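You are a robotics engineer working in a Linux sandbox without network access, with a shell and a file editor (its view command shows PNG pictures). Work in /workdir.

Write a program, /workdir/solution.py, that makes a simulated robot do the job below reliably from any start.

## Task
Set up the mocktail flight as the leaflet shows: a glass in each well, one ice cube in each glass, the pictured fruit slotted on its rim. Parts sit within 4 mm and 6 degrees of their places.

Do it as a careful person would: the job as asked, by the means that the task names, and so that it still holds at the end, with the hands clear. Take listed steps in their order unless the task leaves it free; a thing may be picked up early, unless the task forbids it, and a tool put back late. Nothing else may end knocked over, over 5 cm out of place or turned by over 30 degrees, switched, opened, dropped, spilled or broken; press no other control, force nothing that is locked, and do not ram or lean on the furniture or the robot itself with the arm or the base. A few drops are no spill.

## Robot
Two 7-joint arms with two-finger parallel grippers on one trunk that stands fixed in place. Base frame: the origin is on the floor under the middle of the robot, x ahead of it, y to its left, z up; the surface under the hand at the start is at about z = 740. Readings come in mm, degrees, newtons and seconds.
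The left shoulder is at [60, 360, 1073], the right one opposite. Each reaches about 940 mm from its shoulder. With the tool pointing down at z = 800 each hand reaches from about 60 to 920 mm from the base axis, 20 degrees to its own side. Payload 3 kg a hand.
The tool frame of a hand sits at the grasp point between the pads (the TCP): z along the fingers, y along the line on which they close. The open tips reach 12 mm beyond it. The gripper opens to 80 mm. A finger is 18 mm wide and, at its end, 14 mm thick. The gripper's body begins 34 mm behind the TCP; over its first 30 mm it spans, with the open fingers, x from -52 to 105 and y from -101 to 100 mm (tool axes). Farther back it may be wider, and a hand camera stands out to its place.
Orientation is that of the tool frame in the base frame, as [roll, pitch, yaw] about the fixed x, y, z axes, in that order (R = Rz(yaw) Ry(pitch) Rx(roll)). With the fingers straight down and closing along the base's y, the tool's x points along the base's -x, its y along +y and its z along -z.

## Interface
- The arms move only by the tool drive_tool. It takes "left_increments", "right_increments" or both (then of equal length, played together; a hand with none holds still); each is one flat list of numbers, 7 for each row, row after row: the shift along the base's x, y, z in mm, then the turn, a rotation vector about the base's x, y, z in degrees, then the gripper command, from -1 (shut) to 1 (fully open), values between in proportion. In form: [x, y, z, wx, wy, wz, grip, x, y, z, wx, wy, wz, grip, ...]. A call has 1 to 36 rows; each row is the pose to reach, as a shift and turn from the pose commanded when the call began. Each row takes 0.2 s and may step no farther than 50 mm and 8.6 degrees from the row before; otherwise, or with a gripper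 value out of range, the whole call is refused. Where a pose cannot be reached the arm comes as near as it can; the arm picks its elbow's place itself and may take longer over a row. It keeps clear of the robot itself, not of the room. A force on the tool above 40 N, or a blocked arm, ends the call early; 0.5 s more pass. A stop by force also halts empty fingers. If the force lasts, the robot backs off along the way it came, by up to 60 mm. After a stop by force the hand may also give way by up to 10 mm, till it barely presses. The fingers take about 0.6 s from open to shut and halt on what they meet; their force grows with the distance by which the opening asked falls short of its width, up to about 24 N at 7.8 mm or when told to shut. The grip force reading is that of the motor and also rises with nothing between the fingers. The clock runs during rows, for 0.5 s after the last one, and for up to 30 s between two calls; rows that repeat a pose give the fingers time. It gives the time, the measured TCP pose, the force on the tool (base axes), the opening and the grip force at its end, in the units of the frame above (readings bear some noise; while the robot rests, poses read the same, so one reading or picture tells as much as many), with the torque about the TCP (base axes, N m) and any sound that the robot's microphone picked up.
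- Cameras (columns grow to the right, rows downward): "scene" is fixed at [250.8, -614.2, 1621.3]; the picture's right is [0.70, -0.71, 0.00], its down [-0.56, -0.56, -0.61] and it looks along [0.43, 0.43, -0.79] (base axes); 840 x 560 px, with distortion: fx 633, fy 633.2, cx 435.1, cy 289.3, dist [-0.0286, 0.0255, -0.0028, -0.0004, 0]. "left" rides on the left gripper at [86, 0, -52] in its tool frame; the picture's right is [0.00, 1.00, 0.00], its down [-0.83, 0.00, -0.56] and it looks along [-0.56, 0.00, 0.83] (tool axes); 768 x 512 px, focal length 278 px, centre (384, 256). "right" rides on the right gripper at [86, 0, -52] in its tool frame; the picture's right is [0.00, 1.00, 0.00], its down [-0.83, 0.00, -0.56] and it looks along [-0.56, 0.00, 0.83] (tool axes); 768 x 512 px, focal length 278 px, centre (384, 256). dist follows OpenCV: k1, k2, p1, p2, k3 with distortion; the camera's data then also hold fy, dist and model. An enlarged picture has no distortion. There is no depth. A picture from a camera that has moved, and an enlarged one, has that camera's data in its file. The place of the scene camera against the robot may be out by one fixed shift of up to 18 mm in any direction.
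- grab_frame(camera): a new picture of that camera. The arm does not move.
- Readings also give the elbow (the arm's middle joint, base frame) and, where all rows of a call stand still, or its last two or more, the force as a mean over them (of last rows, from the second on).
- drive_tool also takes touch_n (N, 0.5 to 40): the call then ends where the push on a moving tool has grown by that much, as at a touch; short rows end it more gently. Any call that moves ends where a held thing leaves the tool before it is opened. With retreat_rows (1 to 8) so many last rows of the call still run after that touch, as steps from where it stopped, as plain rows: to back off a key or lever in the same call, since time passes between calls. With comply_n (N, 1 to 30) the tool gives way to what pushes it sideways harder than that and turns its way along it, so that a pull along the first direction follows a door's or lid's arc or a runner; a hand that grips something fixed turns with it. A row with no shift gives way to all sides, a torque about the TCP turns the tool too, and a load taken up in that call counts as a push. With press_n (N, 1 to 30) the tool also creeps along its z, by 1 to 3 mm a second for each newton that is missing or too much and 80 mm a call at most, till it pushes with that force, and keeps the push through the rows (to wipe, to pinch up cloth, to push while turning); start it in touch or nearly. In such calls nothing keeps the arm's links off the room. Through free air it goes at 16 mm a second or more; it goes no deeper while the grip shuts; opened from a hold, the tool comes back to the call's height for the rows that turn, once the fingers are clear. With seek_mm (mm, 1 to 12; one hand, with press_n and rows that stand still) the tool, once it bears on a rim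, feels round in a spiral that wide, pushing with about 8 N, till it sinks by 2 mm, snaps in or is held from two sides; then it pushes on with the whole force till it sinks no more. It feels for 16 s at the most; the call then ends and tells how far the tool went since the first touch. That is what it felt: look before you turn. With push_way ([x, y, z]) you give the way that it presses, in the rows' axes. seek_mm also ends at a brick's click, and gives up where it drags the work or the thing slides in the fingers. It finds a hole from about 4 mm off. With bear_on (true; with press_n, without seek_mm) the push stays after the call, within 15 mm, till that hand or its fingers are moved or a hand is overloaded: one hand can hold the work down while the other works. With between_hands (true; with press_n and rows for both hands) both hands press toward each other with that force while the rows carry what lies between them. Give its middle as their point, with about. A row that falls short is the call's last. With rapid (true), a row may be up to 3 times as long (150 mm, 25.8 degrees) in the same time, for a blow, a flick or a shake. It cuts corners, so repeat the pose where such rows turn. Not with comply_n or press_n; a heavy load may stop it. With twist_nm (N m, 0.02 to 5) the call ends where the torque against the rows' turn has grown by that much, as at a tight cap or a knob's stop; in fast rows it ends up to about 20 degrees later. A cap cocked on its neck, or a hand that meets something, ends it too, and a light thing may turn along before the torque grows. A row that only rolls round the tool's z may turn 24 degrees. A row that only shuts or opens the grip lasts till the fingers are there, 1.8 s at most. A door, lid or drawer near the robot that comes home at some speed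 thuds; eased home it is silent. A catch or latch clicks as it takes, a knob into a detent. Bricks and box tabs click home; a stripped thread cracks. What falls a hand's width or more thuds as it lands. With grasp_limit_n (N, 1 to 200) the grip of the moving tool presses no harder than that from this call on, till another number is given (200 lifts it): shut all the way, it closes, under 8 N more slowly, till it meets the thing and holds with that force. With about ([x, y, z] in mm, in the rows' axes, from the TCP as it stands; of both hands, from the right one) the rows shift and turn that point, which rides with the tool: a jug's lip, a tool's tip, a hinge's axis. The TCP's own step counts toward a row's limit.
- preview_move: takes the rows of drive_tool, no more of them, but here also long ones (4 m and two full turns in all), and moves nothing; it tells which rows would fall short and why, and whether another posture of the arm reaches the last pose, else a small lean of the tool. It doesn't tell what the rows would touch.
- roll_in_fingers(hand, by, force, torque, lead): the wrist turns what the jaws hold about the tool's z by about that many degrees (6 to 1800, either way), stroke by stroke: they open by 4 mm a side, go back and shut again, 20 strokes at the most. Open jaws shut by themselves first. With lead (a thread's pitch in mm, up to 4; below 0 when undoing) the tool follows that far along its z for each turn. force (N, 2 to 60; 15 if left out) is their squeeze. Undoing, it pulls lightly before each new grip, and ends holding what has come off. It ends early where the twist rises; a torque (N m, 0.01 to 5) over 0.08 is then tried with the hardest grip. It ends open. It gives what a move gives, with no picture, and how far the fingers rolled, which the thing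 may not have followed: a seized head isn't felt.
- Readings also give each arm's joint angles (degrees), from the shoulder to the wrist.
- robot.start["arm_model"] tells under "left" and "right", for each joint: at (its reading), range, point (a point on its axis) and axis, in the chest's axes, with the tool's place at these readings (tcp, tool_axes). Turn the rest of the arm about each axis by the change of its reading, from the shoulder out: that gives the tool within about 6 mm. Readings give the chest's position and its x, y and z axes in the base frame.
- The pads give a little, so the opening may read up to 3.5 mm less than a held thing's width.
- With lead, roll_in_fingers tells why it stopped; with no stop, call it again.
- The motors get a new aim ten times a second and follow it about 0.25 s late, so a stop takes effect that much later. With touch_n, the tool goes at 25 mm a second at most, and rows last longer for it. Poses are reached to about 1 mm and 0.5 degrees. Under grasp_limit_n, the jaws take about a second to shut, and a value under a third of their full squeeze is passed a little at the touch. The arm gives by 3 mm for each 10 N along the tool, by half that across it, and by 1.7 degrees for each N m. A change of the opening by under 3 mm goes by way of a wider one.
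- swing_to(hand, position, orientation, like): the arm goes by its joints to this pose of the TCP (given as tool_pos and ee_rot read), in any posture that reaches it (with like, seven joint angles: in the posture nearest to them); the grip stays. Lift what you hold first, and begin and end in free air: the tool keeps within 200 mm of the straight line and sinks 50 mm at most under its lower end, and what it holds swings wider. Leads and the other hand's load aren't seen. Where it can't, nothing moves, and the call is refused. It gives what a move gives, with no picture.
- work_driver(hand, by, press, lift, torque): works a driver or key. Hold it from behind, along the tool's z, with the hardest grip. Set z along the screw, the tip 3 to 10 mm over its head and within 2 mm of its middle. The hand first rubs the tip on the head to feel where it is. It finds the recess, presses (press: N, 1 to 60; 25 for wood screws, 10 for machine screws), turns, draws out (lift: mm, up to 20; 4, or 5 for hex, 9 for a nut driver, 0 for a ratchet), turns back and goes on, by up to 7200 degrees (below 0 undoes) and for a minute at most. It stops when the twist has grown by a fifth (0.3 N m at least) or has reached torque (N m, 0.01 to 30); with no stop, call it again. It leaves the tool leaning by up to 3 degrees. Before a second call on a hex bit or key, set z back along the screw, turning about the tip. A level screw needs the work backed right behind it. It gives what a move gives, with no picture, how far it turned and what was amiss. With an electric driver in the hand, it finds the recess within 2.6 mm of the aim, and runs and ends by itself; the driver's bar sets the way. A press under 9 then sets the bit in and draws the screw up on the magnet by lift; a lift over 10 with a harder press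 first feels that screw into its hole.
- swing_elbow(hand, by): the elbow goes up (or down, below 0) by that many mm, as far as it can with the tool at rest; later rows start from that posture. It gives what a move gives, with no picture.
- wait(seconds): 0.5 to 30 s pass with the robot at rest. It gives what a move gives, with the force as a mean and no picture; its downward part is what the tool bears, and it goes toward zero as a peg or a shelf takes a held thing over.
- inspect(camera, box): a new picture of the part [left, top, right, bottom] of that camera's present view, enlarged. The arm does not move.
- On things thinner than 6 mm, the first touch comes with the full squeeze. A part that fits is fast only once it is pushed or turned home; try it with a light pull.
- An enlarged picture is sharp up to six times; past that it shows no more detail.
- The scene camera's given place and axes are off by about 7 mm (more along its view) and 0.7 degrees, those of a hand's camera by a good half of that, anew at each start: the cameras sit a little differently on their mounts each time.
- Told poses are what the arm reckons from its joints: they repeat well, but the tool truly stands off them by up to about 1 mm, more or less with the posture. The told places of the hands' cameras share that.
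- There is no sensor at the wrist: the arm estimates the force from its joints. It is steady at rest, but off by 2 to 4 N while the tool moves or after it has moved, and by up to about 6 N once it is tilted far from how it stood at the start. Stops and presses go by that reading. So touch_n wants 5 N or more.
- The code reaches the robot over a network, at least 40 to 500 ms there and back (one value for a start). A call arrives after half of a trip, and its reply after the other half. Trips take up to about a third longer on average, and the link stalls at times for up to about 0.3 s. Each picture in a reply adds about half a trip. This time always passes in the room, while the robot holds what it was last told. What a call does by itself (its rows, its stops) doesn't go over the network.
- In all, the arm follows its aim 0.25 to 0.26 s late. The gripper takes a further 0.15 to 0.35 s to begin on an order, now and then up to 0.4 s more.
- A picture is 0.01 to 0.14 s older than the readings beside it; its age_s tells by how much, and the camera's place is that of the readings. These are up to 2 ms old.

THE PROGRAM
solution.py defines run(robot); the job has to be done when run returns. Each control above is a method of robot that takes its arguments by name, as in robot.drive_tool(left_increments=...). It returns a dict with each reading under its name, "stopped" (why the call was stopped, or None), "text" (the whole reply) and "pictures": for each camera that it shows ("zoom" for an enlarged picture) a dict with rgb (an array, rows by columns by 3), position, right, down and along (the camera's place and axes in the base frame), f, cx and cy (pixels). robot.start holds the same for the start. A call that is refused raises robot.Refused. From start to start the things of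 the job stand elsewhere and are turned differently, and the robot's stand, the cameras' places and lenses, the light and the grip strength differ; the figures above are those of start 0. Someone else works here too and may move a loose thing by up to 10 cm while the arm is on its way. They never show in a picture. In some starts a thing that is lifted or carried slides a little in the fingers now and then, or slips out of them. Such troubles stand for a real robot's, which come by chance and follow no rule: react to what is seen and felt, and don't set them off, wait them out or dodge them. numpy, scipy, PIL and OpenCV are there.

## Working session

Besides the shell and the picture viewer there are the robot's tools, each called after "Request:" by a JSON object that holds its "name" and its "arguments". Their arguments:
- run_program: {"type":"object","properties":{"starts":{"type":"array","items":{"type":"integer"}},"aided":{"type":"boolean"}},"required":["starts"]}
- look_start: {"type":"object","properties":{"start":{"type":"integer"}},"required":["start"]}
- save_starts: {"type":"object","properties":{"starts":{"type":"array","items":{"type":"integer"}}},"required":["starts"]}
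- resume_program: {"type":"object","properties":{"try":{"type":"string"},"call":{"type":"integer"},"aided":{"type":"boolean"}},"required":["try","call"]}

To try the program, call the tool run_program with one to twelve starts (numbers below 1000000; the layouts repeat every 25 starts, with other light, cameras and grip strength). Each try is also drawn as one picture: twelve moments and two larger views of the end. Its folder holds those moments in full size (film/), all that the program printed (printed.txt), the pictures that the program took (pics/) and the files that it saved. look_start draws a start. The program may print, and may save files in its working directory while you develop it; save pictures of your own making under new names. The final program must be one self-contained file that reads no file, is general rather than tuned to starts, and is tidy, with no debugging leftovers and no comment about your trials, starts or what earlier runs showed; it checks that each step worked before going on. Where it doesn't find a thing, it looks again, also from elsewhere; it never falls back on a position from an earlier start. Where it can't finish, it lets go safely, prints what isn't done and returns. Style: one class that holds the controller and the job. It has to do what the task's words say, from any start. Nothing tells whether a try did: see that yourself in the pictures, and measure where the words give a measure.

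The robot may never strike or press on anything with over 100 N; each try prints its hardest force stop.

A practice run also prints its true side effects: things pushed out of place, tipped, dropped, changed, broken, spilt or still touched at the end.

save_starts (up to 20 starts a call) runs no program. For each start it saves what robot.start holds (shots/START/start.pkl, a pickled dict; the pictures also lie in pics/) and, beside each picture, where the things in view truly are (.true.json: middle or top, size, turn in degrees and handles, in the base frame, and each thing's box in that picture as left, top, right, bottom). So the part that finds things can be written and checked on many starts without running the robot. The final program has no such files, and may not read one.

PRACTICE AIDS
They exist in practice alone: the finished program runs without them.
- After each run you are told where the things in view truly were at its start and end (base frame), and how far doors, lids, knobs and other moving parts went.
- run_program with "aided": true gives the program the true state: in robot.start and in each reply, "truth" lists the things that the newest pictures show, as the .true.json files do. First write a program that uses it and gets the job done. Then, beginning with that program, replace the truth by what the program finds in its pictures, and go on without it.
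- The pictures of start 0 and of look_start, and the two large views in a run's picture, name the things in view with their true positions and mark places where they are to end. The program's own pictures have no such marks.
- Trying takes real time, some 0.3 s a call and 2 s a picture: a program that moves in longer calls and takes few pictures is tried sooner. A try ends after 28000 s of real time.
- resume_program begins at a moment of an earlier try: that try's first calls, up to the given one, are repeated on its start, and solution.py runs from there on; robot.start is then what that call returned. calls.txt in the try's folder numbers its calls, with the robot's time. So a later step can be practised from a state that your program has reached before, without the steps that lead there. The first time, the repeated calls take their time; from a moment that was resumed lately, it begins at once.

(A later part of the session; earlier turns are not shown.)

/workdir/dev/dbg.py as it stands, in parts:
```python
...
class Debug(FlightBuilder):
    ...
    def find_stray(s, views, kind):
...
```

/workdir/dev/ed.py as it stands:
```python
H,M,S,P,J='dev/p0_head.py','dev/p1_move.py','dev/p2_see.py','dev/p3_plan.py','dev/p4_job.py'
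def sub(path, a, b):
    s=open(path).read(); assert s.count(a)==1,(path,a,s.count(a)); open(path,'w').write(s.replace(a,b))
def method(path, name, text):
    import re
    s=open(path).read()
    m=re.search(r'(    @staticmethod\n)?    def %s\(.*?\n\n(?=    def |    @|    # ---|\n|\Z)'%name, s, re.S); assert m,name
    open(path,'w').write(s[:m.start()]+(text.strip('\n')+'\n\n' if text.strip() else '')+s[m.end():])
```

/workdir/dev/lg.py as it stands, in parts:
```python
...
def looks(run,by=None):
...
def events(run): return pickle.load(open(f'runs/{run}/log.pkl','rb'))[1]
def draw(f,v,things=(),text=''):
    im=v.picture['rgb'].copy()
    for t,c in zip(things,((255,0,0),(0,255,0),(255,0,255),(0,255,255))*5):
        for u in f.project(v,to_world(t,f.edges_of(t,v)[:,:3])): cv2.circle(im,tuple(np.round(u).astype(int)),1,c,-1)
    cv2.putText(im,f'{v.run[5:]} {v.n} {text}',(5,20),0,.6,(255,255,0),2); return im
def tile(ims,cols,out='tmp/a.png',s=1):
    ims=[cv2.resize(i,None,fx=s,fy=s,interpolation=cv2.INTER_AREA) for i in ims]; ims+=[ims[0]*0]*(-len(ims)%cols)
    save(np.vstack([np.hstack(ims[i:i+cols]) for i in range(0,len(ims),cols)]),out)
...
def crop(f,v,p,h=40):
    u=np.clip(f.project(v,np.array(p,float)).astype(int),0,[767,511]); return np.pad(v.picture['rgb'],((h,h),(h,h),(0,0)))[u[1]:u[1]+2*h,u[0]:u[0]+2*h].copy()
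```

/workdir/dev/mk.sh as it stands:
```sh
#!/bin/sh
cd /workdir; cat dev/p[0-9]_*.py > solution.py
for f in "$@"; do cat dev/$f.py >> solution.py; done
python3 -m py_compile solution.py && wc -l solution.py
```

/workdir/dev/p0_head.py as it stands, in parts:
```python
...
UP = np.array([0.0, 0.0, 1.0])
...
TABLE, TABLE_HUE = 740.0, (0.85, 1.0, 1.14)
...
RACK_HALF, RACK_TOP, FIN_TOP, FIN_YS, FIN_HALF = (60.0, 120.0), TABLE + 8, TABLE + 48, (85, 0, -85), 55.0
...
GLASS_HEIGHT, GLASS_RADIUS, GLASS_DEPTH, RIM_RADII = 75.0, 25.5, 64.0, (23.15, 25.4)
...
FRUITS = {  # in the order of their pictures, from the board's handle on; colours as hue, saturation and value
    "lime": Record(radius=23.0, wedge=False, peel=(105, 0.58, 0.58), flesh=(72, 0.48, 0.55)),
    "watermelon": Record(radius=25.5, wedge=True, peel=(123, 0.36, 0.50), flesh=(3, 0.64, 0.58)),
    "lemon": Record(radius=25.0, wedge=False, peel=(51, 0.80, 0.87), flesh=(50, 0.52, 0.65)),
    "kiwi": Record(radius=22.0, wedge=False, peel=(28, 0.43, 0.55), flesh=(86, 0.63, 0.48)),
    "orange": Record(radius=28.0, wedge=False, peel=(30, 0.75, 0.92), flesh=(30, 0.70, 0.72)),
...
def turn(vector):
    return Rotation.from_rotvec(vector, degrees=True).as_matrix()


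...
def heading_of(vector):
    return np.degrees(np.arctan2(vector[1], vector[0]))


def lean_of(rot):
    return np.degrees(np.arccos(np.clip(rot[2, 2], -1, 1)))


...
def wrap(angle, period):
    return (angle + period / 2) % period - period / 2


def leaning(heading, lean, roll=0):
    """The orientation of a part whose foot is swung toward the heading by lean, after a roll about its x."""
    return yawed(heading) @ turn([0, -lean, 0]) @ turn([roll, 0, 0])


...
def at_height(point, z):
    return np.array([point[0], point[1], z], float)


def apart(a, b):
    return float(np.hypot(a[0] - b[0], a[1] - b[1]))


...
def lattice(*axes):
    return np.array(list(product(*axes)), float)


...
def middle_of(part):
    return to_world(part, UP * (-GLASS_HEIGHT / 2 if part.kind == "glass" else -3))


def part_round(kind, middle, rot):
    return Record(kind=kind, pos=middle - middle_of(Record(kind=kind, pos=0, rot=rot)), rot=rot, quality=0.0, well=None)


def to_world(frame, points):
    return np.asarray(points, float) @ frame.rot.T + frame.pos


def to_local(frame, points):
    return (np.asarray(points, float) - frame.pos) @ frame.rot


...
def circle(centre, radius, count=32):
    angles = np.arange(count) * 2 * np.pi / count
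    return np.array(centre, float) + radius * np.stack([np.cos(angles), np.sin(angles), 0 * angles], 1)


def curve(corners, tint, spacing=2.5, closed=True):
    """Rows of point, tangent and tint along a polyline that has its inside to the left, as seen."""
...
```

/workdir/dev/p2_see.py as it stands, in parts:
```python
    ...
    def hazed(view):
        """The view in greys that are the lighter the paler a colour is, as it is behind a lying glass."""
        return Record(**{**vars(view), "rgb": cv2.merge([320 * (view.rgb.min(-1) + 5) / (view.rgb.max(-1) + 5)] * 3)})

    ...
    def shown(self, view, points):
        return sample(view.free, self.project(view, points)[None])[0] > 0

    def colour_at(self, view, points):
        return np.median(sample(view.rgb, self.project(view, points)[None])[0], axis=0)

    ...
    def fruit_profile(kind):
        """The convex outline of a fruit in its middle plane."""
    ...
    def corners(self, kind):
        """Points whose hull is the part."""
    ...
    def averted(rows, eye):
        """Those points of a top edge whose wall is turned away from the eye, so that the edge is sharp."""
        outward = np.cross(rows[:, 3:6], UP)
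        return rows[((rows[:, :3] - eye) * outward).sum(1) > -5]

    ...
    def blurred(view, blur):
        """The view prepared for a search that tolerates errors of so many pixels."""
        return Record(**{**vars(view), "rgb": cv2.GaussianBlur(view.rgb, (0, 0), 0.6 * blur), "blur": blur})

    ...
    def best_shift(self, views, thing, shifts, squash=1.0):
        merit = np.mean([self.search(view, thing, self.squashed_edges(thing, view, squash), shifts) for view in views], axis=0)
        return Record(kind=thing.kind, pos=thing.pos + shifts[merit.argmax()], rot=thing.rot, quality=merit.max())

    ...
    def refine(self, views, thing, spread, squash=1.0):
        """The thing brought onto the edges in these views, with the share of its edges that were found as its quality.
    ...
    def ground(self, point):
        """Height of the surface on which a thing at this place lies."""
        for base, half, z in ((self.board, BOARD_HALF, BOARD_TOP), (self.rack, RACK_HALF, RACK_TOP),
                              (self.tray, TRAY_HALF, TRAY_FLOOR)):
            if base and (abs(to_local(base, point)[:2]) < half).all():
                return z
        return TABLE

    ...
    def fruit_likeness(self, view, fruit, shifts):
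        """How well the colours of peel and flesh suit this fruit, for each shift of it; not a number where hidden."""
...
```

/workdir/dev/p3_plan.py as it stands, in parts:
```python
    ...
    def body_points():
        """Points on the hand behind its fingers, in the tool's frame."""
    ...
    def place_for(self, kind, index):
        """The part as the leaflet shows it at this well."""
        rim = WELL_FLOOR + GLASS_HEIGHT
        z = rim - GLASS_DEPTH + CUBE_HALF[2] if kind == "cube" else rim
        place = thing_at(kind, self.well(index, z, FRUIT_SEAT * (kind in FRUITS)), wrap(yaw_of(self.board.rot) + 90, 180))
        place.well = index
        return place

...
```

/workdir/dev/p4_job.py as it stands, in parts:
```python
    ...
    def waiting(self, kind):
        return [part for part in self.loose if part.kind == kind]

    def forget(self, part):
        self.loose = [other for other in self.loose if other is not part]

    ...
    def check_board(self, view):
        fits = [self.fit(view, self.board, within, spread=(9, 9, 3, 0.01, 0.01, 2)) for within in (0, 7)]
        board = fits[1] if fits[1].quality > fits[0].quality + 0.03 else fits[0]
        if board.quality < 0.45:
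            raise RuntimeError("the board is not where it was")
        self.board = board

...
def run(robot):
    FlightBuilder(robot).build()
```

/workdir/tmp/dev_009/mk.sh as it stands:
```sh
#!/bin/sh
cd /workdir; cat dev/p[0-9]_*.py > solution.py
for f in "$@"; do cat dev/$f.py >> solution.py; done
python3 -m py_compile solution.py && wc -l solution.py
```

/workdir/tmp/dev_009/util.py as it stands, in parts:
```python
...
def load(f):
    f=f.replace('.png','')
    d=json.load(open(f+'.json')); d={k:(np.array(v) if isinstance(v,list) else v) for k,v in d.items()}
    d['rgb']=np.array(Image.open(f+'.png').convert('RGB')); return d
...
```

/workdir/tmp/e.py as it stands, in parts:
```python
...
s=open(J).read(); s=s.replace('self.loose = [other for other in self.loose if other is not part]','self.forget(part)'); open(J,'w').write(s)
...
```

```bash
cd /workdir; cat dev/ld.py | head -20; cat > tmp/ex.py <<'E'
exec(open('dev/lg.py').read())
np.set_printoptions(suppress=True,linewidth=200)
import re,time
def groups(run='031_*'):
    for d in sorted(glob.glob('runs/'+run)):
        kinds={int(m[1]):m[2] for m in re.finditer(r'(\d+) STRAY examine (\w+)',open(d+'/dbg.txt').read())}
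        V=[]
        for f,v in looks(d[5:],['examine']):
            V.append(v)
            if v.n in kinds:
                k=kinds[v.n]; f.body=f.body_points()
                near=min(f.waiting(k),key=lambda p:apart(middle_of(p),v.at)); f.forget(near)
                T=[t for v in V for t in v.truth or [] if k in t['name']]
                t=min(T,key=lambda t:apart(t['centre'],v.at)) if T else None
                yield f,[u for u in V if apart(u.at,v.at)<0.01],k,t; V=[]
E
cat > tmp/ex1.py <<'E'
exec(open('tmp/ex.py').read())
ims=[]
for f,V,k,t in groups('031_start5'):
    if V[-1].n in (550,685):
        r=f.find_stray(V,k)
        for v in V:
            v2=Record(**{**vars(v),'picture':{'rgb':draw(f,v,[r])}}); ims.append(crop(f,v2,t['centre'],110))
tile(ims,4,s=1.3)
E
sh dev/mk.sh; OMP_NUM_THREADS=1 python3 tmp/ex1.py
```

```text
import sys,time; sys.path.insert(0,'dev')
from util import logs,pickle,save
import glob,os
exec(''.join(open(f).read() for f in sorted(glob.glob('dev/p[0-9]_*.py'))))
F=FlightBuilder; F.unreached={'left':[],'right':[]}; F.body=F.body_points()
g,XS=pickle.load(open('tmp/ba.pkl','rb'))
np.set_printoptions(suppress=True,precision=1,linewidth=200)
def toolof(f,h,p):
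    rot=turn(turn_vector(np.array([p['right'],p['down'],p['along']]).T@f.mount[h].rot.T)); return Record(pos=np.array(p['position'])-rot@f.mount[h].pos,rot=rot)
def scenes(which=None,cls=F):
  for s,L,T in logs():
    if which and s not in which: continue
    f=cls.__new__(cls); f.camera_fix={'left':XS[s][3:9],'right':XS[s][9:]}; f.mount={}; f.body=f.body_points(); f.placed=set()
    for p in L:
        if p['tag']=='D':
            o,R=p['pose']; f.mount[p['hand']]=Record(pos=R.T@(p['position']-o),rot=R.T@np.array([p['right'],p['down'],p['along']]).T)
    f.board=thing_at('board',[*XS[s][:2],760],XS[s][2])
    yield s,f,[f.make_view(p['hand'],p,toolof(f,p['hand'],p),80) for p in L if p['tag'] in 'ABCD'],T
1901 solution.py
```

View /workdir/tmp/a.png

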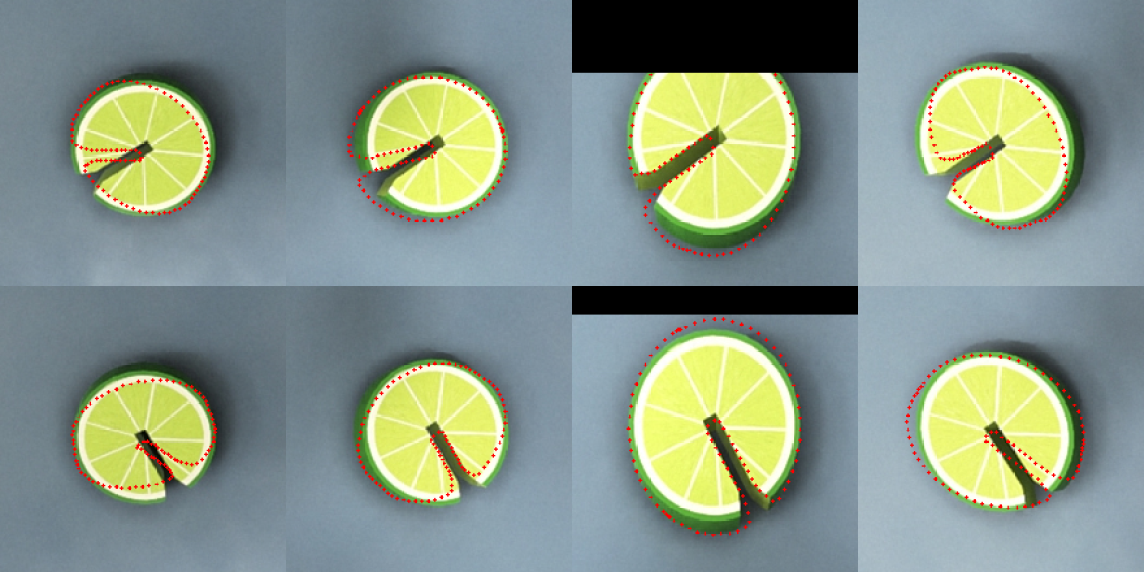

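```bash
cd /workdir; cat > tmp/ed1.py <<'E'
exec(open('dev/ed.py').read())
method(S,'fit_stray','''
    def fit_stray(self, views, kind, point):
        """A lying glass, or a fruit in any attitude, with its middle near this point."""
        def best_of(rots, middle, shifts):
            trials = [self.best_shift(soft, part_round(kind, middle, rot), shifts) for rot in rots]
            fits = [self.refine(views, trial, (6, 6, 6, 12, 12, 12))
                    for trial in sorted(trials, key=lambda trial: -trial.quality)[:4]]
            for fit in fits:
                sunk = TABLE - 2 - to_world(fit, self.corners(kind))[:, 2].min()
                fit.quality = (fit.quality + self.best_shift(soft, fit, np.zeros((1, 3))).quality) / 2 - max(sunk, 0) / 40
            return max(fits, key=lambda fit: fit.quality)

        views = sorted(views, key=lambda view: apart(view.eye, point) / 400 - self.shown(view, circle(point, 25)).mean())[:4]
        views = [self.hazed(view) if kind == "glass" else view for view in views]
        soft = [self.blurred(view, 2.5 * view.f / np.linalg.norm(point - view.eye)) for view in views]
        if kind == "glass":
            roughs = [best_of([leaning(heading, 87) for heading in range(0, 360, 12)],
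                              at_height(point, self.ground(point) + GLASS_RADIUS), lattice(*[range(-28, 29, 4)] * 2, (0,)))]
        else:
            attitudes = ((0, range(0, 180, 15)), (25, range(0, 360, 20)), (55, range(0, 360, 30)), (90, range(0, 360, 15)))
            rolls = range(0, 360, 30) if FRUITS[kind].wedge else (0,)
            roughs = [best_of([leaning(heading, lean, roll) for heading in headings for roll in (rolls if lean < 90 else (0,))],
                              point, lattice(*[range(-12, 13, 4)] * 3)) for lean, headings in attitudes]
        rolls = [turn([roll, 0, 0]) for roll in range(0, 360, 180 if kind == "glass" else 10)]
        return max((best_of(rough.rot @ rolls, middle_of(rough), lattice(*[(-2, 0, 2)] * 3)) for rough in roughs),
                   key=lambda fit: fit.quality)
''')
E
python3 tmp/ed1.py; cat > tmp/ex2.py <<'E'
exec(open('tmp/ex.py').read())
for f,V,k,t in groups(sys.argv[1]):
    if k=='glass' or not t: continue
    t0=time.time(); r=f.find_stray(V,k)
    if not r: print(V[-1].n,k,'none'); continue
    c=to_world(r,[0,0,-6 if FRUITS[k].wedge else -3])
    print(V[-1].run[-2:],V[-1].n,k,f"q{r.quality:.2f} lean{lean_of(r.rot):.0f}/{t['tilt']} nz{r.rot[2,0]:.2f} dyaw{wrap(heading_of(-r.rot[:,2])+90-t['yaw'],180)*(t['tilt']>45):.0f}",(c-t['centre']).round(1),f"{time.time()-t0:.0f}s")
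E
export OMP_NUM_THREADS=1; python3 tmp/ex2.py '031_start5' > tmp/o1 & python3 tmp/ex2.py '031_start[18]*' > tmp/o2; wait; cat tmp/o1 tmp/o2
```

```text
t5 323 watermelon q0.92 lean0/0 nz-0.00 dyaw0 [-0.3  0.1 -0. ] 34s
t5 389 lemon q0.94 lean89/90 nz1.00 dyaw0 [-0.2  0.3 -0.1] 8s
t5 413 lemon q0.98 lean90/90 nz1.00 dyaw0 [-1.1  0.1  0.4] 8s
t5 437 lemon q0.95 lean0/0 nz-0.01 dyaw-0 [-0.4 -0.2 -0.2] 3s
t5 502 lime q0.91 lean95/90 nz1.00 dyaw-0 [-1.4 -0.6 -1.1] 6s
t5 526 lime q0.73 lean102/79 nz0.35 dyaw-31 [-1.4 -2.   2.1] 6s
t5 550 lime q0.92 lean91/90 nz1.00 dyaw-0 [-0.7  0.3 -0.7] 6s
t5 575 lime q0.88 lean95/90 nz1.00 dyaw-0 [-1.4 -0.1 -0.7] 6s
t5 626 lime q0.88 lean94/90 nz1.00 dyaw-0 [-0.5 -0.6 -0.7] 6s
t5 650 lime q0.89 lean95/90 nz1.00 dyaw-0 [-1.2  0.1 -1. ] 6s
t5 685 lime q0.91 lean94/90 nz1.00 dyaw-0 [-1.2  0.3 -1. ] 6s
t5 710 lime q0.90 lean92/90 nz1.00 dyaw1 [-1.3 -0.3 -0.8] 6s
t5 734 lime q0.89 lean93/90 nz1.00 dyaw0 [-0.6  0.5 -1.1] 6s
t5 758 lime q0.88 lean94/90 nz1.00 dyaw-1 [-1.4 -0.6 -1. ] 5s
t5 845 orange q0.89 lean0/0 nz-0.00 dyaw0 [-0.4 -0.2 -0.9] 6s
t5 868 orange q0.94 lean1/0 nz-0.00 dyaw0 [ 0.1  0.1 -0.2] 6s
t5 932 kiwi q0.93 lean1/0 nz-0.01 dyaw-0 [-0.1  0.   0.1] 5s
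16 426 watermelon q0.80 lean86/90 nz0.99 dyaw2 [-0.6 -2.6 -3. ] 32s
16 491 watermelon q0.91 lean91/90 nz1.00 dyaw0 [-0.4 -0.6 -0. ] 32s
16 563 lime q0.92 lean91/90 nz1.00 dyaw0 [-0.9  0.4 -0.7] 6s
16 587 lime q0.93 lean13/0 nz-0.00 dyaw-0 [-0.3  0.4  0.7] 6s
16 653 lemon q0.95 lean103/105 nz0.97 dyaw-1 [-0.9 -0.1  1. ] 7s
16 677 lemon q0.98 lean91/90 nz1.00 dyaw-0 [-0.7 -0.3 -0.1] 7s
16 719 lemon q0.98 lean91/90 nz1.00 dyaw1 [-1.8 -0.1 -0.3] 7s
16 743 lemon q0.96 lean0/0 nz-0.01 dyaw0 [-0.4  0.3  0.3] 4s
16 809 orange q0.94 lean90/90 nz1.00 dyaw0 [-0.5  0.1  0.8] 7s
16 832 orange q0.89 lean0/0 nz0.00 dyaw0 [-0.5  0.1  0.3] 2s
16 925 kiwi q0.87 lean89/90 nz0.99 dyaw1 [-0.5  0.7  0.7] 3s
16 960 kiwi q0.85 lean87/90 nz0.99 dyaw1 [ 0.1 -0.2  1.1] 2s
t8 438 lemon q0.95 lean89/90 nz1.00 dyaw0 [-0.9 -0.1 -0.2] 7s
t8 462 lemon q0.98 lean90/90 nz1.00 dyaw-0 [-0.8  0.3 -0. ] 6s
t8 487 lemon q0.94 lean1/0 nz-0.00 dyaw-0 [-0.8  0.  -0.5] 6s
```

```bash
cd /workdir; cat > tmp/fp.py <<'E'
exec(open('dev/lg.py').read())
np.set_printoptions(suppress=True,linewidth=200,precision=2)
rows=[]
for f,v in looks(sys.argv[1],['inspect_place']):
    if v.truth is None: continue
    for i,k in enumerate(FRUITS):
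        if ('glass',i) not in f.placed: continue
        p=f.place_for(k,i)
        if apart(p.pos,v.at)>30: continue
        try: f.check_board(v)
        except RuntimeError: continue
        p=f.place_for(k,i)
        there=any(k in t['name'] and np.linalg.norm(np.array(t['centre'])-p.pos)<12 for t in v.truth) or (k,i) in f.sound
        r=f.fit(v,p,within=7,yaws=range(-16,17,4),spread=(20,20,3,.01,.01,20))
        like=f.fruit_likeness(v,r,np.zeros((1,3)))[0][0]
        pr=f.fruit_profile(k); top=pr[(abs(pr[:,1])<17)&(pr[:,2]>0)]
        col=cv2.cvtColor(np.float32(f.colour_at(v,to_world(r,top)))[None,None]/255,cv2.COLOR_RGB2HSV)[0,0]
        rows.append((k,there,r.quality,like,*col,v.run[5:],v.n))
pickle.dump(rows,open('tmp/fp%s.pkl'%sys.argv[2],'wb'))
E
export OMP_NUM_THREADS=1; python3 tmp/fp.py '031_*' 1 & python3 tmp/fp.py '030_*' 2; wait; python3 - <<'E'
import pickle,numpy as np
np.set_printoptions(suppress=True,linewidth=200,precision=2)
R=pickle.load(open('/workdir/tmp/fp1.pkl','rb'))+pickle.load(open('/workdir/tmp/fp2.pkl','rb'))
for k in sorted({r[0] for r in R}):
    for th in (1,0):
        A=np.array([r[2:7] for r in R if r[0]==k and r[1]==th])
        print(k,th,len(A),'q',np.sort(A[:,0])[[0,1,-2,-1]],'like',np.sort(A[:,1])[[0,1,-2,-1]],'hsv',A[:,2:].min(0),A[:,2:].max(0))
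E
```

```text
kiwi 1 14 q [0.97 0.97 1.   1.  ] like [0.74 0.74 0.86 0.86] hsv [25.76  0.41  0.3 ] [32.07  0.52  0.46]
kiwi 0 20 q [0.52 0.55 0.77 0.81] like [0.38 0.38 0.65 0.69] hsv [3.06 0.17 0.42] [45.26  0.6   0.79]
lemon 1 14 q [0.95 0.96 1.   1.  ] like [0.67 0.68 0.84 0.86] hsv [43.58  0.79  0.63] [49.85  0.83  0.93]
lemon 0 23 q [0.5  0.53 0.76 0.84] like [0.   0.01 0.03 0.03] hsv [9.93 0.2  0.43] [54.73  0.62  0.78]
lime 1 16 q [1. 1. 1. 1.] like [0.69 0.7  0.89 0.89] hsv [100.5    0.55   0.33] [109.29   0.61   0.55]
lime 0 23 q [0.53 0.59 0.84 0.84] like [0. 0. 0. 0.] hsv [11.43  0.28  0.42] [53.18  0.59  0.83]
orange 1 15 q [0.99 1.   1.   1.  ] like [0.61 0.61 0.78 0.78] hsv [20.84  0.77  0.66] [27.09  0.84  0.94]
orange 0 17 q [0.52 0.52 0.7  0.74] like [0.06 0.1  0.33 0.35] hsv [6.47 0.1  0.4 ] [37.94  0.6   0.82]Traceback (most recent call last):
  File "<stdin>", line 7, in <module>
IndexError: too many indices for array: array is 1-dimensional, but 2 were indexed
```

```bash
cd /workdir; python3 - <<'E'
import pickle,numpy as np
np.set_printoptions(suppress=True,linewidth=200,precision=2)
R=pickle.load(open('/workdir/tmp/fp1.pkl','rb'))+pickle.load(open('/workdir/tmp/fp2.pkl','rb'))
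for k in ('pineapple','watermelon'):
    print(k,np.sort([r[2] for r in R if r[0]==k]))
E
for k in lime watermelon lemon kiwi orange pineapple; do echo $k $(grep -h "SITS $k" runs/02[278]_*/dbg.txt runs/030_*/dbg.txt | sed 's/.* q//' | sort | head -6) " spot:" $(grep -h " spot $k" runs/02[278]_*/dbg.txt runs/030_*/dbg.txt | sed 's/.* q\([0-9.]*\) .*/\1/' | sort | head -8); done; grep -n -i "watermelon" runs/031_start8/dbg.txt | cut -c1-170 | head -30
```

```text
pineapple [0.34 0.35 0.39 0.41 0.45 0.45 0.49 0.5  0.5  0.5  0.5  0.53 0.53 0.6  0.65 0.67 0.68 0.71 0.71 1.   1.   1.   1.   1.   1.   1.   1.  ]
watermelon [0.62 0.62 0.64 0.65 0.66 0.66 0.66 0.69 0.69 0.7  0.72 0.72 0.73 0.73 0.73 0.74 0.76 0.76 0.77 0.77 0.78 0.8  0.81 0.82 0.82 0.83 0.84 0.85 0.85 0.94 0.97 0.99 0.99 0.99 1.   1.   1.   1.   1.
 1.   1.   1.  ]
lime 0.98 1.00 1.00 1.00 1.00 1.00  spot: 0.86 0.90 0.91 0.92 0.92 0.93 0.93 0.93
watermelon 0.94 0.96 0.96 0.97 0.97 0.98  spot: 0.92 0.93 0.94 0.94 0.94 0.95 0.95 0.96
lemon 0.90 0.93 0.95 0.96 0.96 0.96  spot: 0.91 0.91 0.93 0.93 0.93 0.93 0.93 0.94
kiwi 0.86 0.89 0.94 0.95 0.95 0.95  spot: 0.73 0.80 0.80 0.81 0.89 0.90 0.91 0.93
orange 0.94 0.95 0.95 0.96 0.96 0.97  spot: 0.73 0.86 0.87 0.90 0.90 0.91 0.91 0.92
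pineapple 0.72 0.93 0.93 0.94 0.94 0.95  spot: 0.93 0.96 0.96 0.96 0.97 0.97 0.97 0.97
128:266 t544 PICK_UP watermelon [ 588. -183.  788.] right h-3 t29 rise16 c0.0
129:  269 spot watermelon q0.97 s1.00 [ 587.6 -183.2  786.4] y-3.5 l0.0 moved[-0.2 -0.3 -1.6] ERR[-1.4 -0.2 -1.6] y1 tilt0
131:276 DROP watermelon at [ 738. -100.  853.] 14
132:** watermelon 2: dropped
134:302 STRAY note_strays watermelon 10 q0.93 [ 716.1 -102.7  743.4] lean89 foot5 nz1.00 ERR[-0.9  0.3 -0.6] tilt90 yaw-85.0
137:  305 inspect_place watermelon q0.78 s1.00 [844.  -91.8 825.7] y30.0 l0.0 moved[ 8.3  4.5 -1.3] ERR[127.   11.2  75.7] y25 tilt90
141:  305 SITS watermelon 1 d[ 8.2  4.1 -2. ] a-18.8 q0.78
144:  307 inspect_place watermelon q0.72 s1.00 [842.  -93.8 825.8] y19.2 l0.0 moved[ 6.3  2.9 -1.3] ERR[125.    9.2  75.8] y14 tilt90
148:** watermelon 2: it did not stay in its place
150:331 STRAY note_strays watermelon 10 q0.86 [ 716.2 -102.8  743.3] lean91 foot6 nz1.00 ERR[-0.8  0.2 -0.7] tilt90 yaw-85.0
153:  334 inspect_place watermelon q0.82 s1.00 [842.5 -89.4 828.9] y29.0 l0.0 moved[6.9 7.3 1.9] ERR[125.5  13.6  78.9] y24 tilt90
157:  334 SITS watermelon 1 d[6.8 6.7 1.2] a-17.7 q0.82
160:  336 inspect_place watermelon q0.80 s1.00 [843.7 -89.3 822.8] y28.8 l0.0 moved[ 8.1  7.3 -4.2] ERR[126.7  13.7  72.8] y24 tilt90
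164:  336 SITS watermelon 1 d[ 8.   6.7 -5.1] a-17.5 q0.80
165:336 t719 STRAIGHTEN_FRUIT watermelon [844. -89. 823.] right h29 t42 rise16 c0.4
166:  338 spot watermelon q0.66 s1.00 [846.1 -82.  826.1] y22.0 l0.0 moved[2.4 7.3 3.4] ERR[129.1  21.   76.1] y17 tilt90
168:** watermelon 2: the watermelon is not where it was
172:  365 inspect_place watermelon q0.80 s1.00 [840.6 -94.1 827.1] y19.8 l0.0 moved[5.1 2.5 0.2] ERR[123.6   8.9  77.1] y15 tilt90
176:  365 SITS watermelon 1 d[ 5.1  1.9 -0.6] a-8.5 q0.80
177:365 t785 STRAIGHTEN_FRUIT watermelon [841. -94. 827.] right h20 t42 rise16 c0.4
178:  367 spot watermelon q0.68 s1.00 [847.7 -87.8 825. ] y31.4 l0.0 moved[ 7.1  6.3 -2. ] ERR[130.7  15.2  75. ] y26 tilt90
180:** watermelon 2: the watermelon is not where it was
225:** missing [('lime', 0), ('watermelon', 1), ('lemon', 2), ('kiwi', 3), ('orange', 4), ('pineapple', 5)]
```

```bash
cd /workdir; python3 - <<'E'
import pickle,numpy as np
np.set_printoptions(suppress=True,linewidth=250,precision=2)
R=pickle.load(open('/workdir/tmp/fp1.pkl','rb'))+pickle.load(open('/workdir/tmp/fp2.pkl','rb'))
for k in sorted({r[0] for r in R}):
    s=np.sort([r[2]+.3*r[3] for r in R if r[0]==k]); print(k,s[s<1.03][-3:],s[s>=1.03][:3], np.isnan(s).sum())
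E
grep -n "SURVEY\|note_strays\|^\*\*" runs/031_start8/dbg.txt | cut -c1-130 | head -24; grep -n -A12 "^677 STRAY\|^925 STRAY\|^960 STRAY" runs/031_start16/dbg.txt | cut -c1-200 | grep -v "check_board\|place_shown\|inspect_place"
```

```text
kiwi [0.94 0.96 0.96] [1.19 1.21 1.21] 0
lemon [0.76 0.77 0.84] [1.15 1.16 1.19] 0
lime [0.81 0.84 0.84] [1.21 1.21 1.21] 0
orange [0.75 0.76 0.8 ] [1.18 1.18 1.18] 0
pineapple [0.75 0.75 0.76] [1.23 1.24 1.25] 0
watermelon [0.84 0.85 0.86] [1.12 1.14 1.2 ] 0
1:27 SURVEY board[833.  14.] y101 q0.00 glass6 cube6 fruit6 placed0 rack1 tray1 leaf1
5:** glass 1: the glass is not where it was
6:56 SURVEY board[833.  14.] y101 q1.00 glass6 cube6 fruit6 placed0 rack1 tray1 leaf1
39:** glass 3: dropped
40:138 SURVEY board[834.  14.] y101 q0.96 glass4 cube6 fruit6 placed2 rack1 tray1 leaf1
88:** glass 5: dropped
89:225 SURVEY board[834.  14.] y101 q0.87 glass2 cube6 fruit6 placed4 rack1 tray1 leaf1
132:** watermelon 2: dropped
133:302 SURVEY board[833.  14.] y101 q0.82 glass0 cube6 fruit5 placed6 rack1 tray1 leaf1
134:302 STRAY note_strays watermelon 10 q0.93 [ 716.1 -102.7  743.4] lean89 foot5 nz1.00 ERR[-0.9  0.3 -0.6] tilt90 yaw-85.0
148:** watermelon 2: it did not stay in its place
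149:331 SURVEY board[833.  14.] y101 q0.84 glass0 cube6 fruit5 placed6 rack1 tray1 leaf1
150:331 STRAY note_strays watermelon 10 q0.86 [ 716.2 -102.8  743.3] lean91 foot6 nz1.00 ERR[-0.8  0.2 -0.7] tilt90 yaw-85.0
168:** watermelon 2: the watermelon is not where it was
169:362 SURVEY board[834.  14.] y101 q0.84 glass0 cube6 fruit5 placed7 rack1 tray1 leaf1
180:** watermelon 2: the watermelon is not where it was
181:391 SURVEY board[834.  14.] y101 q0.82 glass0 cube6 fruit5 placed7 rack1 tray1 leaf1
186:** lemon 3: dropped
187:427 SURVEY board[833.  14.] y101 q0.81 glass0 cube6 fruit4 placed7 rack1 tray1 leaf1
188:427 STRAY note_strays lemon 10 q0.91 [ 795.8 -244.7  744. ] lean89 foot-177 nz1.00 ERR[-1.2  0.3 -0. ] tilt90 yaw-87.0
205:** lemon 3: the right hand did not get there (out of reach)
207:** lemon 3: the right hand did not get there (out of reach)
208:** lemon 3: the right hand did not get there (out of reach)
209:** lime 1: the right hand did not get there (out of reach)
262:677 STRAY examine lemon 4 q0.98 [651.3  58.7 743.9] lean91 foot150 nz1.00 ERR[-0.7 -0.3 -0.1] tilt90 yaw-120.0
263:677 STRAY move left h-30 t-24 r0 z756 w50 c2.9 -> [ 614. -105.  789.] h0 t48 lean19 cost4.5
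264-** lemon 3: the fingers missed the lemon
265-709 SURVEY board[846.  10.] y-82 q0.82 glass0 cube6 fruit3 placed7 rack1 tray1 leaf1
266-709 STRAY note_strays watermelon 10 q0.87 [823.3  94.9 763.9] lean92 foot-141 nz1.00 ERR[ 1.3  0.9 -1.1] tilt90 yaw-51.0
267-709 STRAY note_strays lemon 10 q0.95 [610.2  32.8 743.3] lean90 foot150 nz1.00 ERR[-1.8 -0.2 -0.7] tilt90 yaw-120.0
274-719 STRAY examine lemon 4 q0.98 [610.2  32.9 743.7] lean91 foot151 nz1.00 ERR[-1.8 -0.1 -0.3] tilt90 yaw-120.0
275-719 STRAY move left h-29 t-18 r0 z755 w50 c2.3 -> [ 614. -105.  790.] h0 t48 lean25 cost4.7
--
359:925 STRAY examine kiwi 4 q0.75 [ 687.5 -149.3  759.5] lean60 foot28 nz0.86 ERR[0.5 0.7 3.5] tilt90 yaw119.0
360-** kiwi 4: no hand has room and reach for the stray kiwi
361-949 SURVEY board[846.  10.] y-82 q0.76 glass0 cube6 fruit1 placed9 rack1 tray1 leaf1
362-949 STRAY note_strays watermelon 10 q0.85 [823.9  95.4 764.2] lean90 foot-141 nz1.00 ERR[ 1.9  1.4 -0.8] tilt90 yaw-51.0
363-949 STRAY note_strays kiwi 10 q0.91 [ 685.6 -150.   755. ] lean90 foot31 nz1.00 ERR[-1.4 -0.  -1. ] tilt90 yaw119.0
370:960 STRAY examine kiwi 4 q0.85 [ 686.7 -149.4  756.9] lean89 foot30 nz0.99 ERR[-0.3  0.6  0.9] tilt90 yaw119.0
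371:960 STRAY move right h-78 t24 r0 z765 w44 c5.2 -> [653.  59. 746.] h42 t24 lean89 cost8.9
372-** kiwi 4: the fingers missed the kiwi
373-991 SURVEY board[846.  10.] y-82 q0.80 glass0 cube6 fruit1 placed9 rack1 tray1 leaf1
374-991 STRAY note_strays watermelon 10 q0.87 [823.3  94.8 763.7] lean93 foot-141 nz1.00 ERR[ 1.3  0.8 -1.3] tilt90 yaw-51.0
375-991 STRAY note_strays kiwi 10 q0.90 [ 685.4 -149.7  754.9] lean91 foot29 nz1.00 ERR[-1.6  0.3 -1.1] tilt90 yaw119.0
376-991 t2307 PICK_UP pineapple [ 670. -190.  788.] right h-0 t29 rise16 c0.0
377-  994 spot pineapple q1.00 s1.00 [ 670.4 -190.   787.7] y0.1 l0.0 moved[ 0.5  0.1 -0.3]
378-  w48.3 q[  1.  37.   9. 114. -86.   9. -89.]
379-1001 DROP pineapple at [ 843. -284.  860.] 0
380-** pineapple 6: dropped
381-1027 SURVEY board[846.  10.] y-82 q0.75 glass0 cube6 fruit0 placed9 rack1 tray1 leaf1
382-1027 STRAY note_strays watermelon 10 q0.88 [823.8  95.3 764.8] lean90 foot-141 nz1.00 ERR[ 1.8  1.3 -0.2] tilt90 yaw-51.0
383-1027 STRAY note_strays kiwi 10 q0.92 [ 685.7 -149.7  755.3] lean90 foot30 nz1.00 ERR[-1.3  0.3 -0.7] tilt90 yaw119.0
```

```bash
cd /workdir; cat > tmp/k.py <<'E'
exec(open('dev/lg.py').read())
for n,h,o,r in events('031_start16'):
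    if 960<=n<=969: print(n,h,o,r[h+'_tool_pos'],r[h+'_grip_width'],r[h+'_contact_force'],(r['stopped'] or '')[:60])
ims=[v.picture['rgb'] for f,v in looks('031_start16',[958,960,966,967,968,491])]
tile(ims,2,s=.7)
E
python3 tmp/k.py
```

```text
961 right {'grasp_limit_n': 200} [686.4, -150.2, 809.7] 55.9 [-0.8, -1.1, 2.0] 
962 right {} [687.5, -150.2, 801.2] 55.9 [-0.1, 1.6, 2.3] 
963 right {} [687.4, -150.4, 798.9] 55.9 [-0.3, 0.4, 2.5] 
964 right {} [686.4, -151.3, 796.7] 55.9 [-1.0, -0.6, 1.3] 
965 right {'touch_n': 7} [686.3, -151.3, 767.3] 56.2 [-2.7, -0.3, 5.5] 
966 right {'grasp_limit_n': 1} [686.3, -151.3, 767.2] 56.2 [-2.6, -0.3, 6.2] 
968 right {} [686.2, -150.8, 767.4] 63.8 [0.0, 0.8, 0.7] 
969 right {} [686.1, -151.0, 937.9] 63.8 [0.1, 1.5, 1.7] 
```

View /workdir/tmp/a.png

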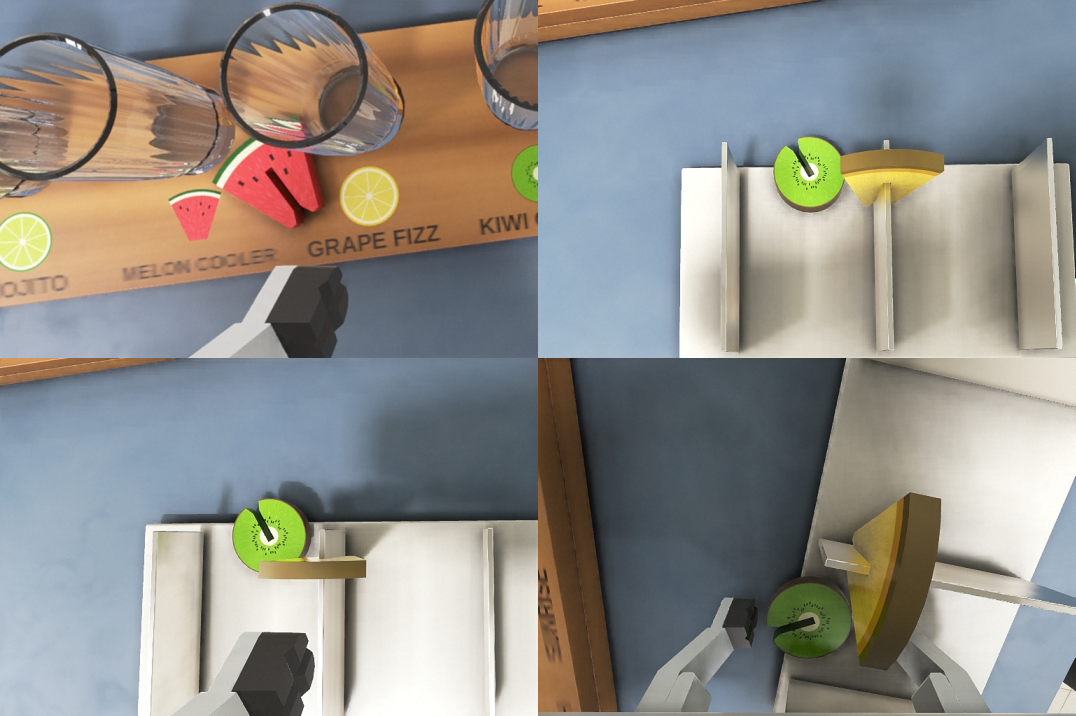

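```bash
cd /workdir; cat > tmp/rk.py <<'E'
exec(open('tmp/ex.py').read())
for f,V,k,t in groups('031_*'):
    if apart(V[0].at,f.rack.pos)<110:
        x,y=RACK_HALF
        f.edges_of=lambda th,view: f.averted(curve([(-x,-y,0),(x,-y,0),(x,y,0),(-x,y,0)],(0.9,0.3,-0.2),4),to_local(th,view.eye))
        out=[]
        for dz in (0,4):
            r=f.refine(V,Record(kind='rack',pos=f.rack.pos+dz*UP,rot=f.rack.rot),(9,9,9,.01,.01,3)); out.append(f"z{r.pos[2]:.1f} q{r.quality:.2f}")
        T=[t for v in V for t in v.truth if 'rack' in t['name']]
        print(V[-1].n,out,f.rack.pos.round(1),T[0]['centre'] if T else '',T[0].get('size') if T else '')
E
OMP_NUM_THREADS=1 python3 tmp/rk.py | head -12; grep -c . dev/evs.py; head -c 1500 dev/evs.py
```

```text
587 ['z751.6 q0.78', 'z751.6 q0.78'] [ 633.8 -190.3  748. ]  
653 ['z752.2 q0.61', 'z752.3 q0.85'] [ 632.3 -189.9  748. ]  
743 ['z750.8 q0.87', 'z750.9 q0.87'] [ 632.3 -190.1  748. ]  
832 ['z751.1 q0.76', 'z751.1 q0.76'] [ 634.1 -190.4  748. ]  
925 ['z750.7 q0.52', 'z751.6 q0.81'] [ 632.6 -190.5  748. ]  
960 ['z750.5 q0.51', 'z751.8 q0.85'] [ 632.7 -190.   748. ]  
437 ['z750.8 q0.84', 'z750.8 q0.84'] [ 652.6 -207.3  748. ]  
526 ['z751.1 q0.85', 'z751.1 q0.85'] [ 654.2 -207.9  748. ]  
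626 ['z751.2 q0.77', 'z751.2 q0.77'] [ 654.3 -207.2  748. ]  
734 ['z750.7 q0.81', 'z750.7 q0.81'] [ 652.3 -207.6  748. ]  
845 ['z750.8 q0.69', 'z750.8 q0.62'] [ 653.9 -204.7  748. ]  
868 ['z751.1 q0.59', 'z751.1 q0.58'] [ 653.9 -204.7  748. ]  
18
exec(open('dev/lg.py').read())
O=sorted(sum((pickle.load(open(f'tmp/ev{p}.pkl','rb')) for p in (0,1)),[]),key=lambda o:(int(o['run'][9:])%25,o['run'],o['n']))
print(len(O),'time',np.mean([o['t'] for o in O]))
for o in O:
    same=[x for x in O if int(x['run'][9:])%25==int(o['run'][9:])%25]; m=[]
    if not o['board'] or o['board'].quality<.6: m.append(f"board {o['board'] and round(o['board'].quality,2)}")
    for k in ('rack','tray','leaflet'):
        if not o[k]: m.append('no '+k); continue
        d=apart(o[k].pos,np.median([x[k].pos for x in same if x[k]],0))
        if d>(25 if k=='leaflet' else 5) or (k=='rack' and o[k].quality<.45) or (k=='tray' and o[k].quality<.35): m.append(f'{k} off {d:.0f} q{o[k].quality:.2f}')
    w=o['wanted']; ks=[p.kind for p in o['loose']]
    m+=[f'{k}-{w[k]-ks.count(k)}' for k in w if w[k]>ks.count(k)]
    q=[c.quality for c in o['cands']]+[0]*8; n=w['cube']
    if (n and q[n-1]<.93) or q[n]>.78: m.append('cubeq '+' '.join(f"{c.pos[:2].round()}{c.quality:.2f}" for c in o['cands'][max(0,n-1):n+1])+f' n{n}')
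    m+=[f'{p.kind}q{p.quality:.2f}' for p in o['loose'] if p.quality<.7]
    e=np.r_[o['table'].min(0),o['table'].max(0)[1]]; me=np.median([np.r_[x['table'].min(0),x['table'].max(0)[1]] for x in same],0)
    if abs(e-me).max()>15: m.append(f'table {e} {me}')
    if m: print(o['run'],o['n'],*m,sep=' | ')
```

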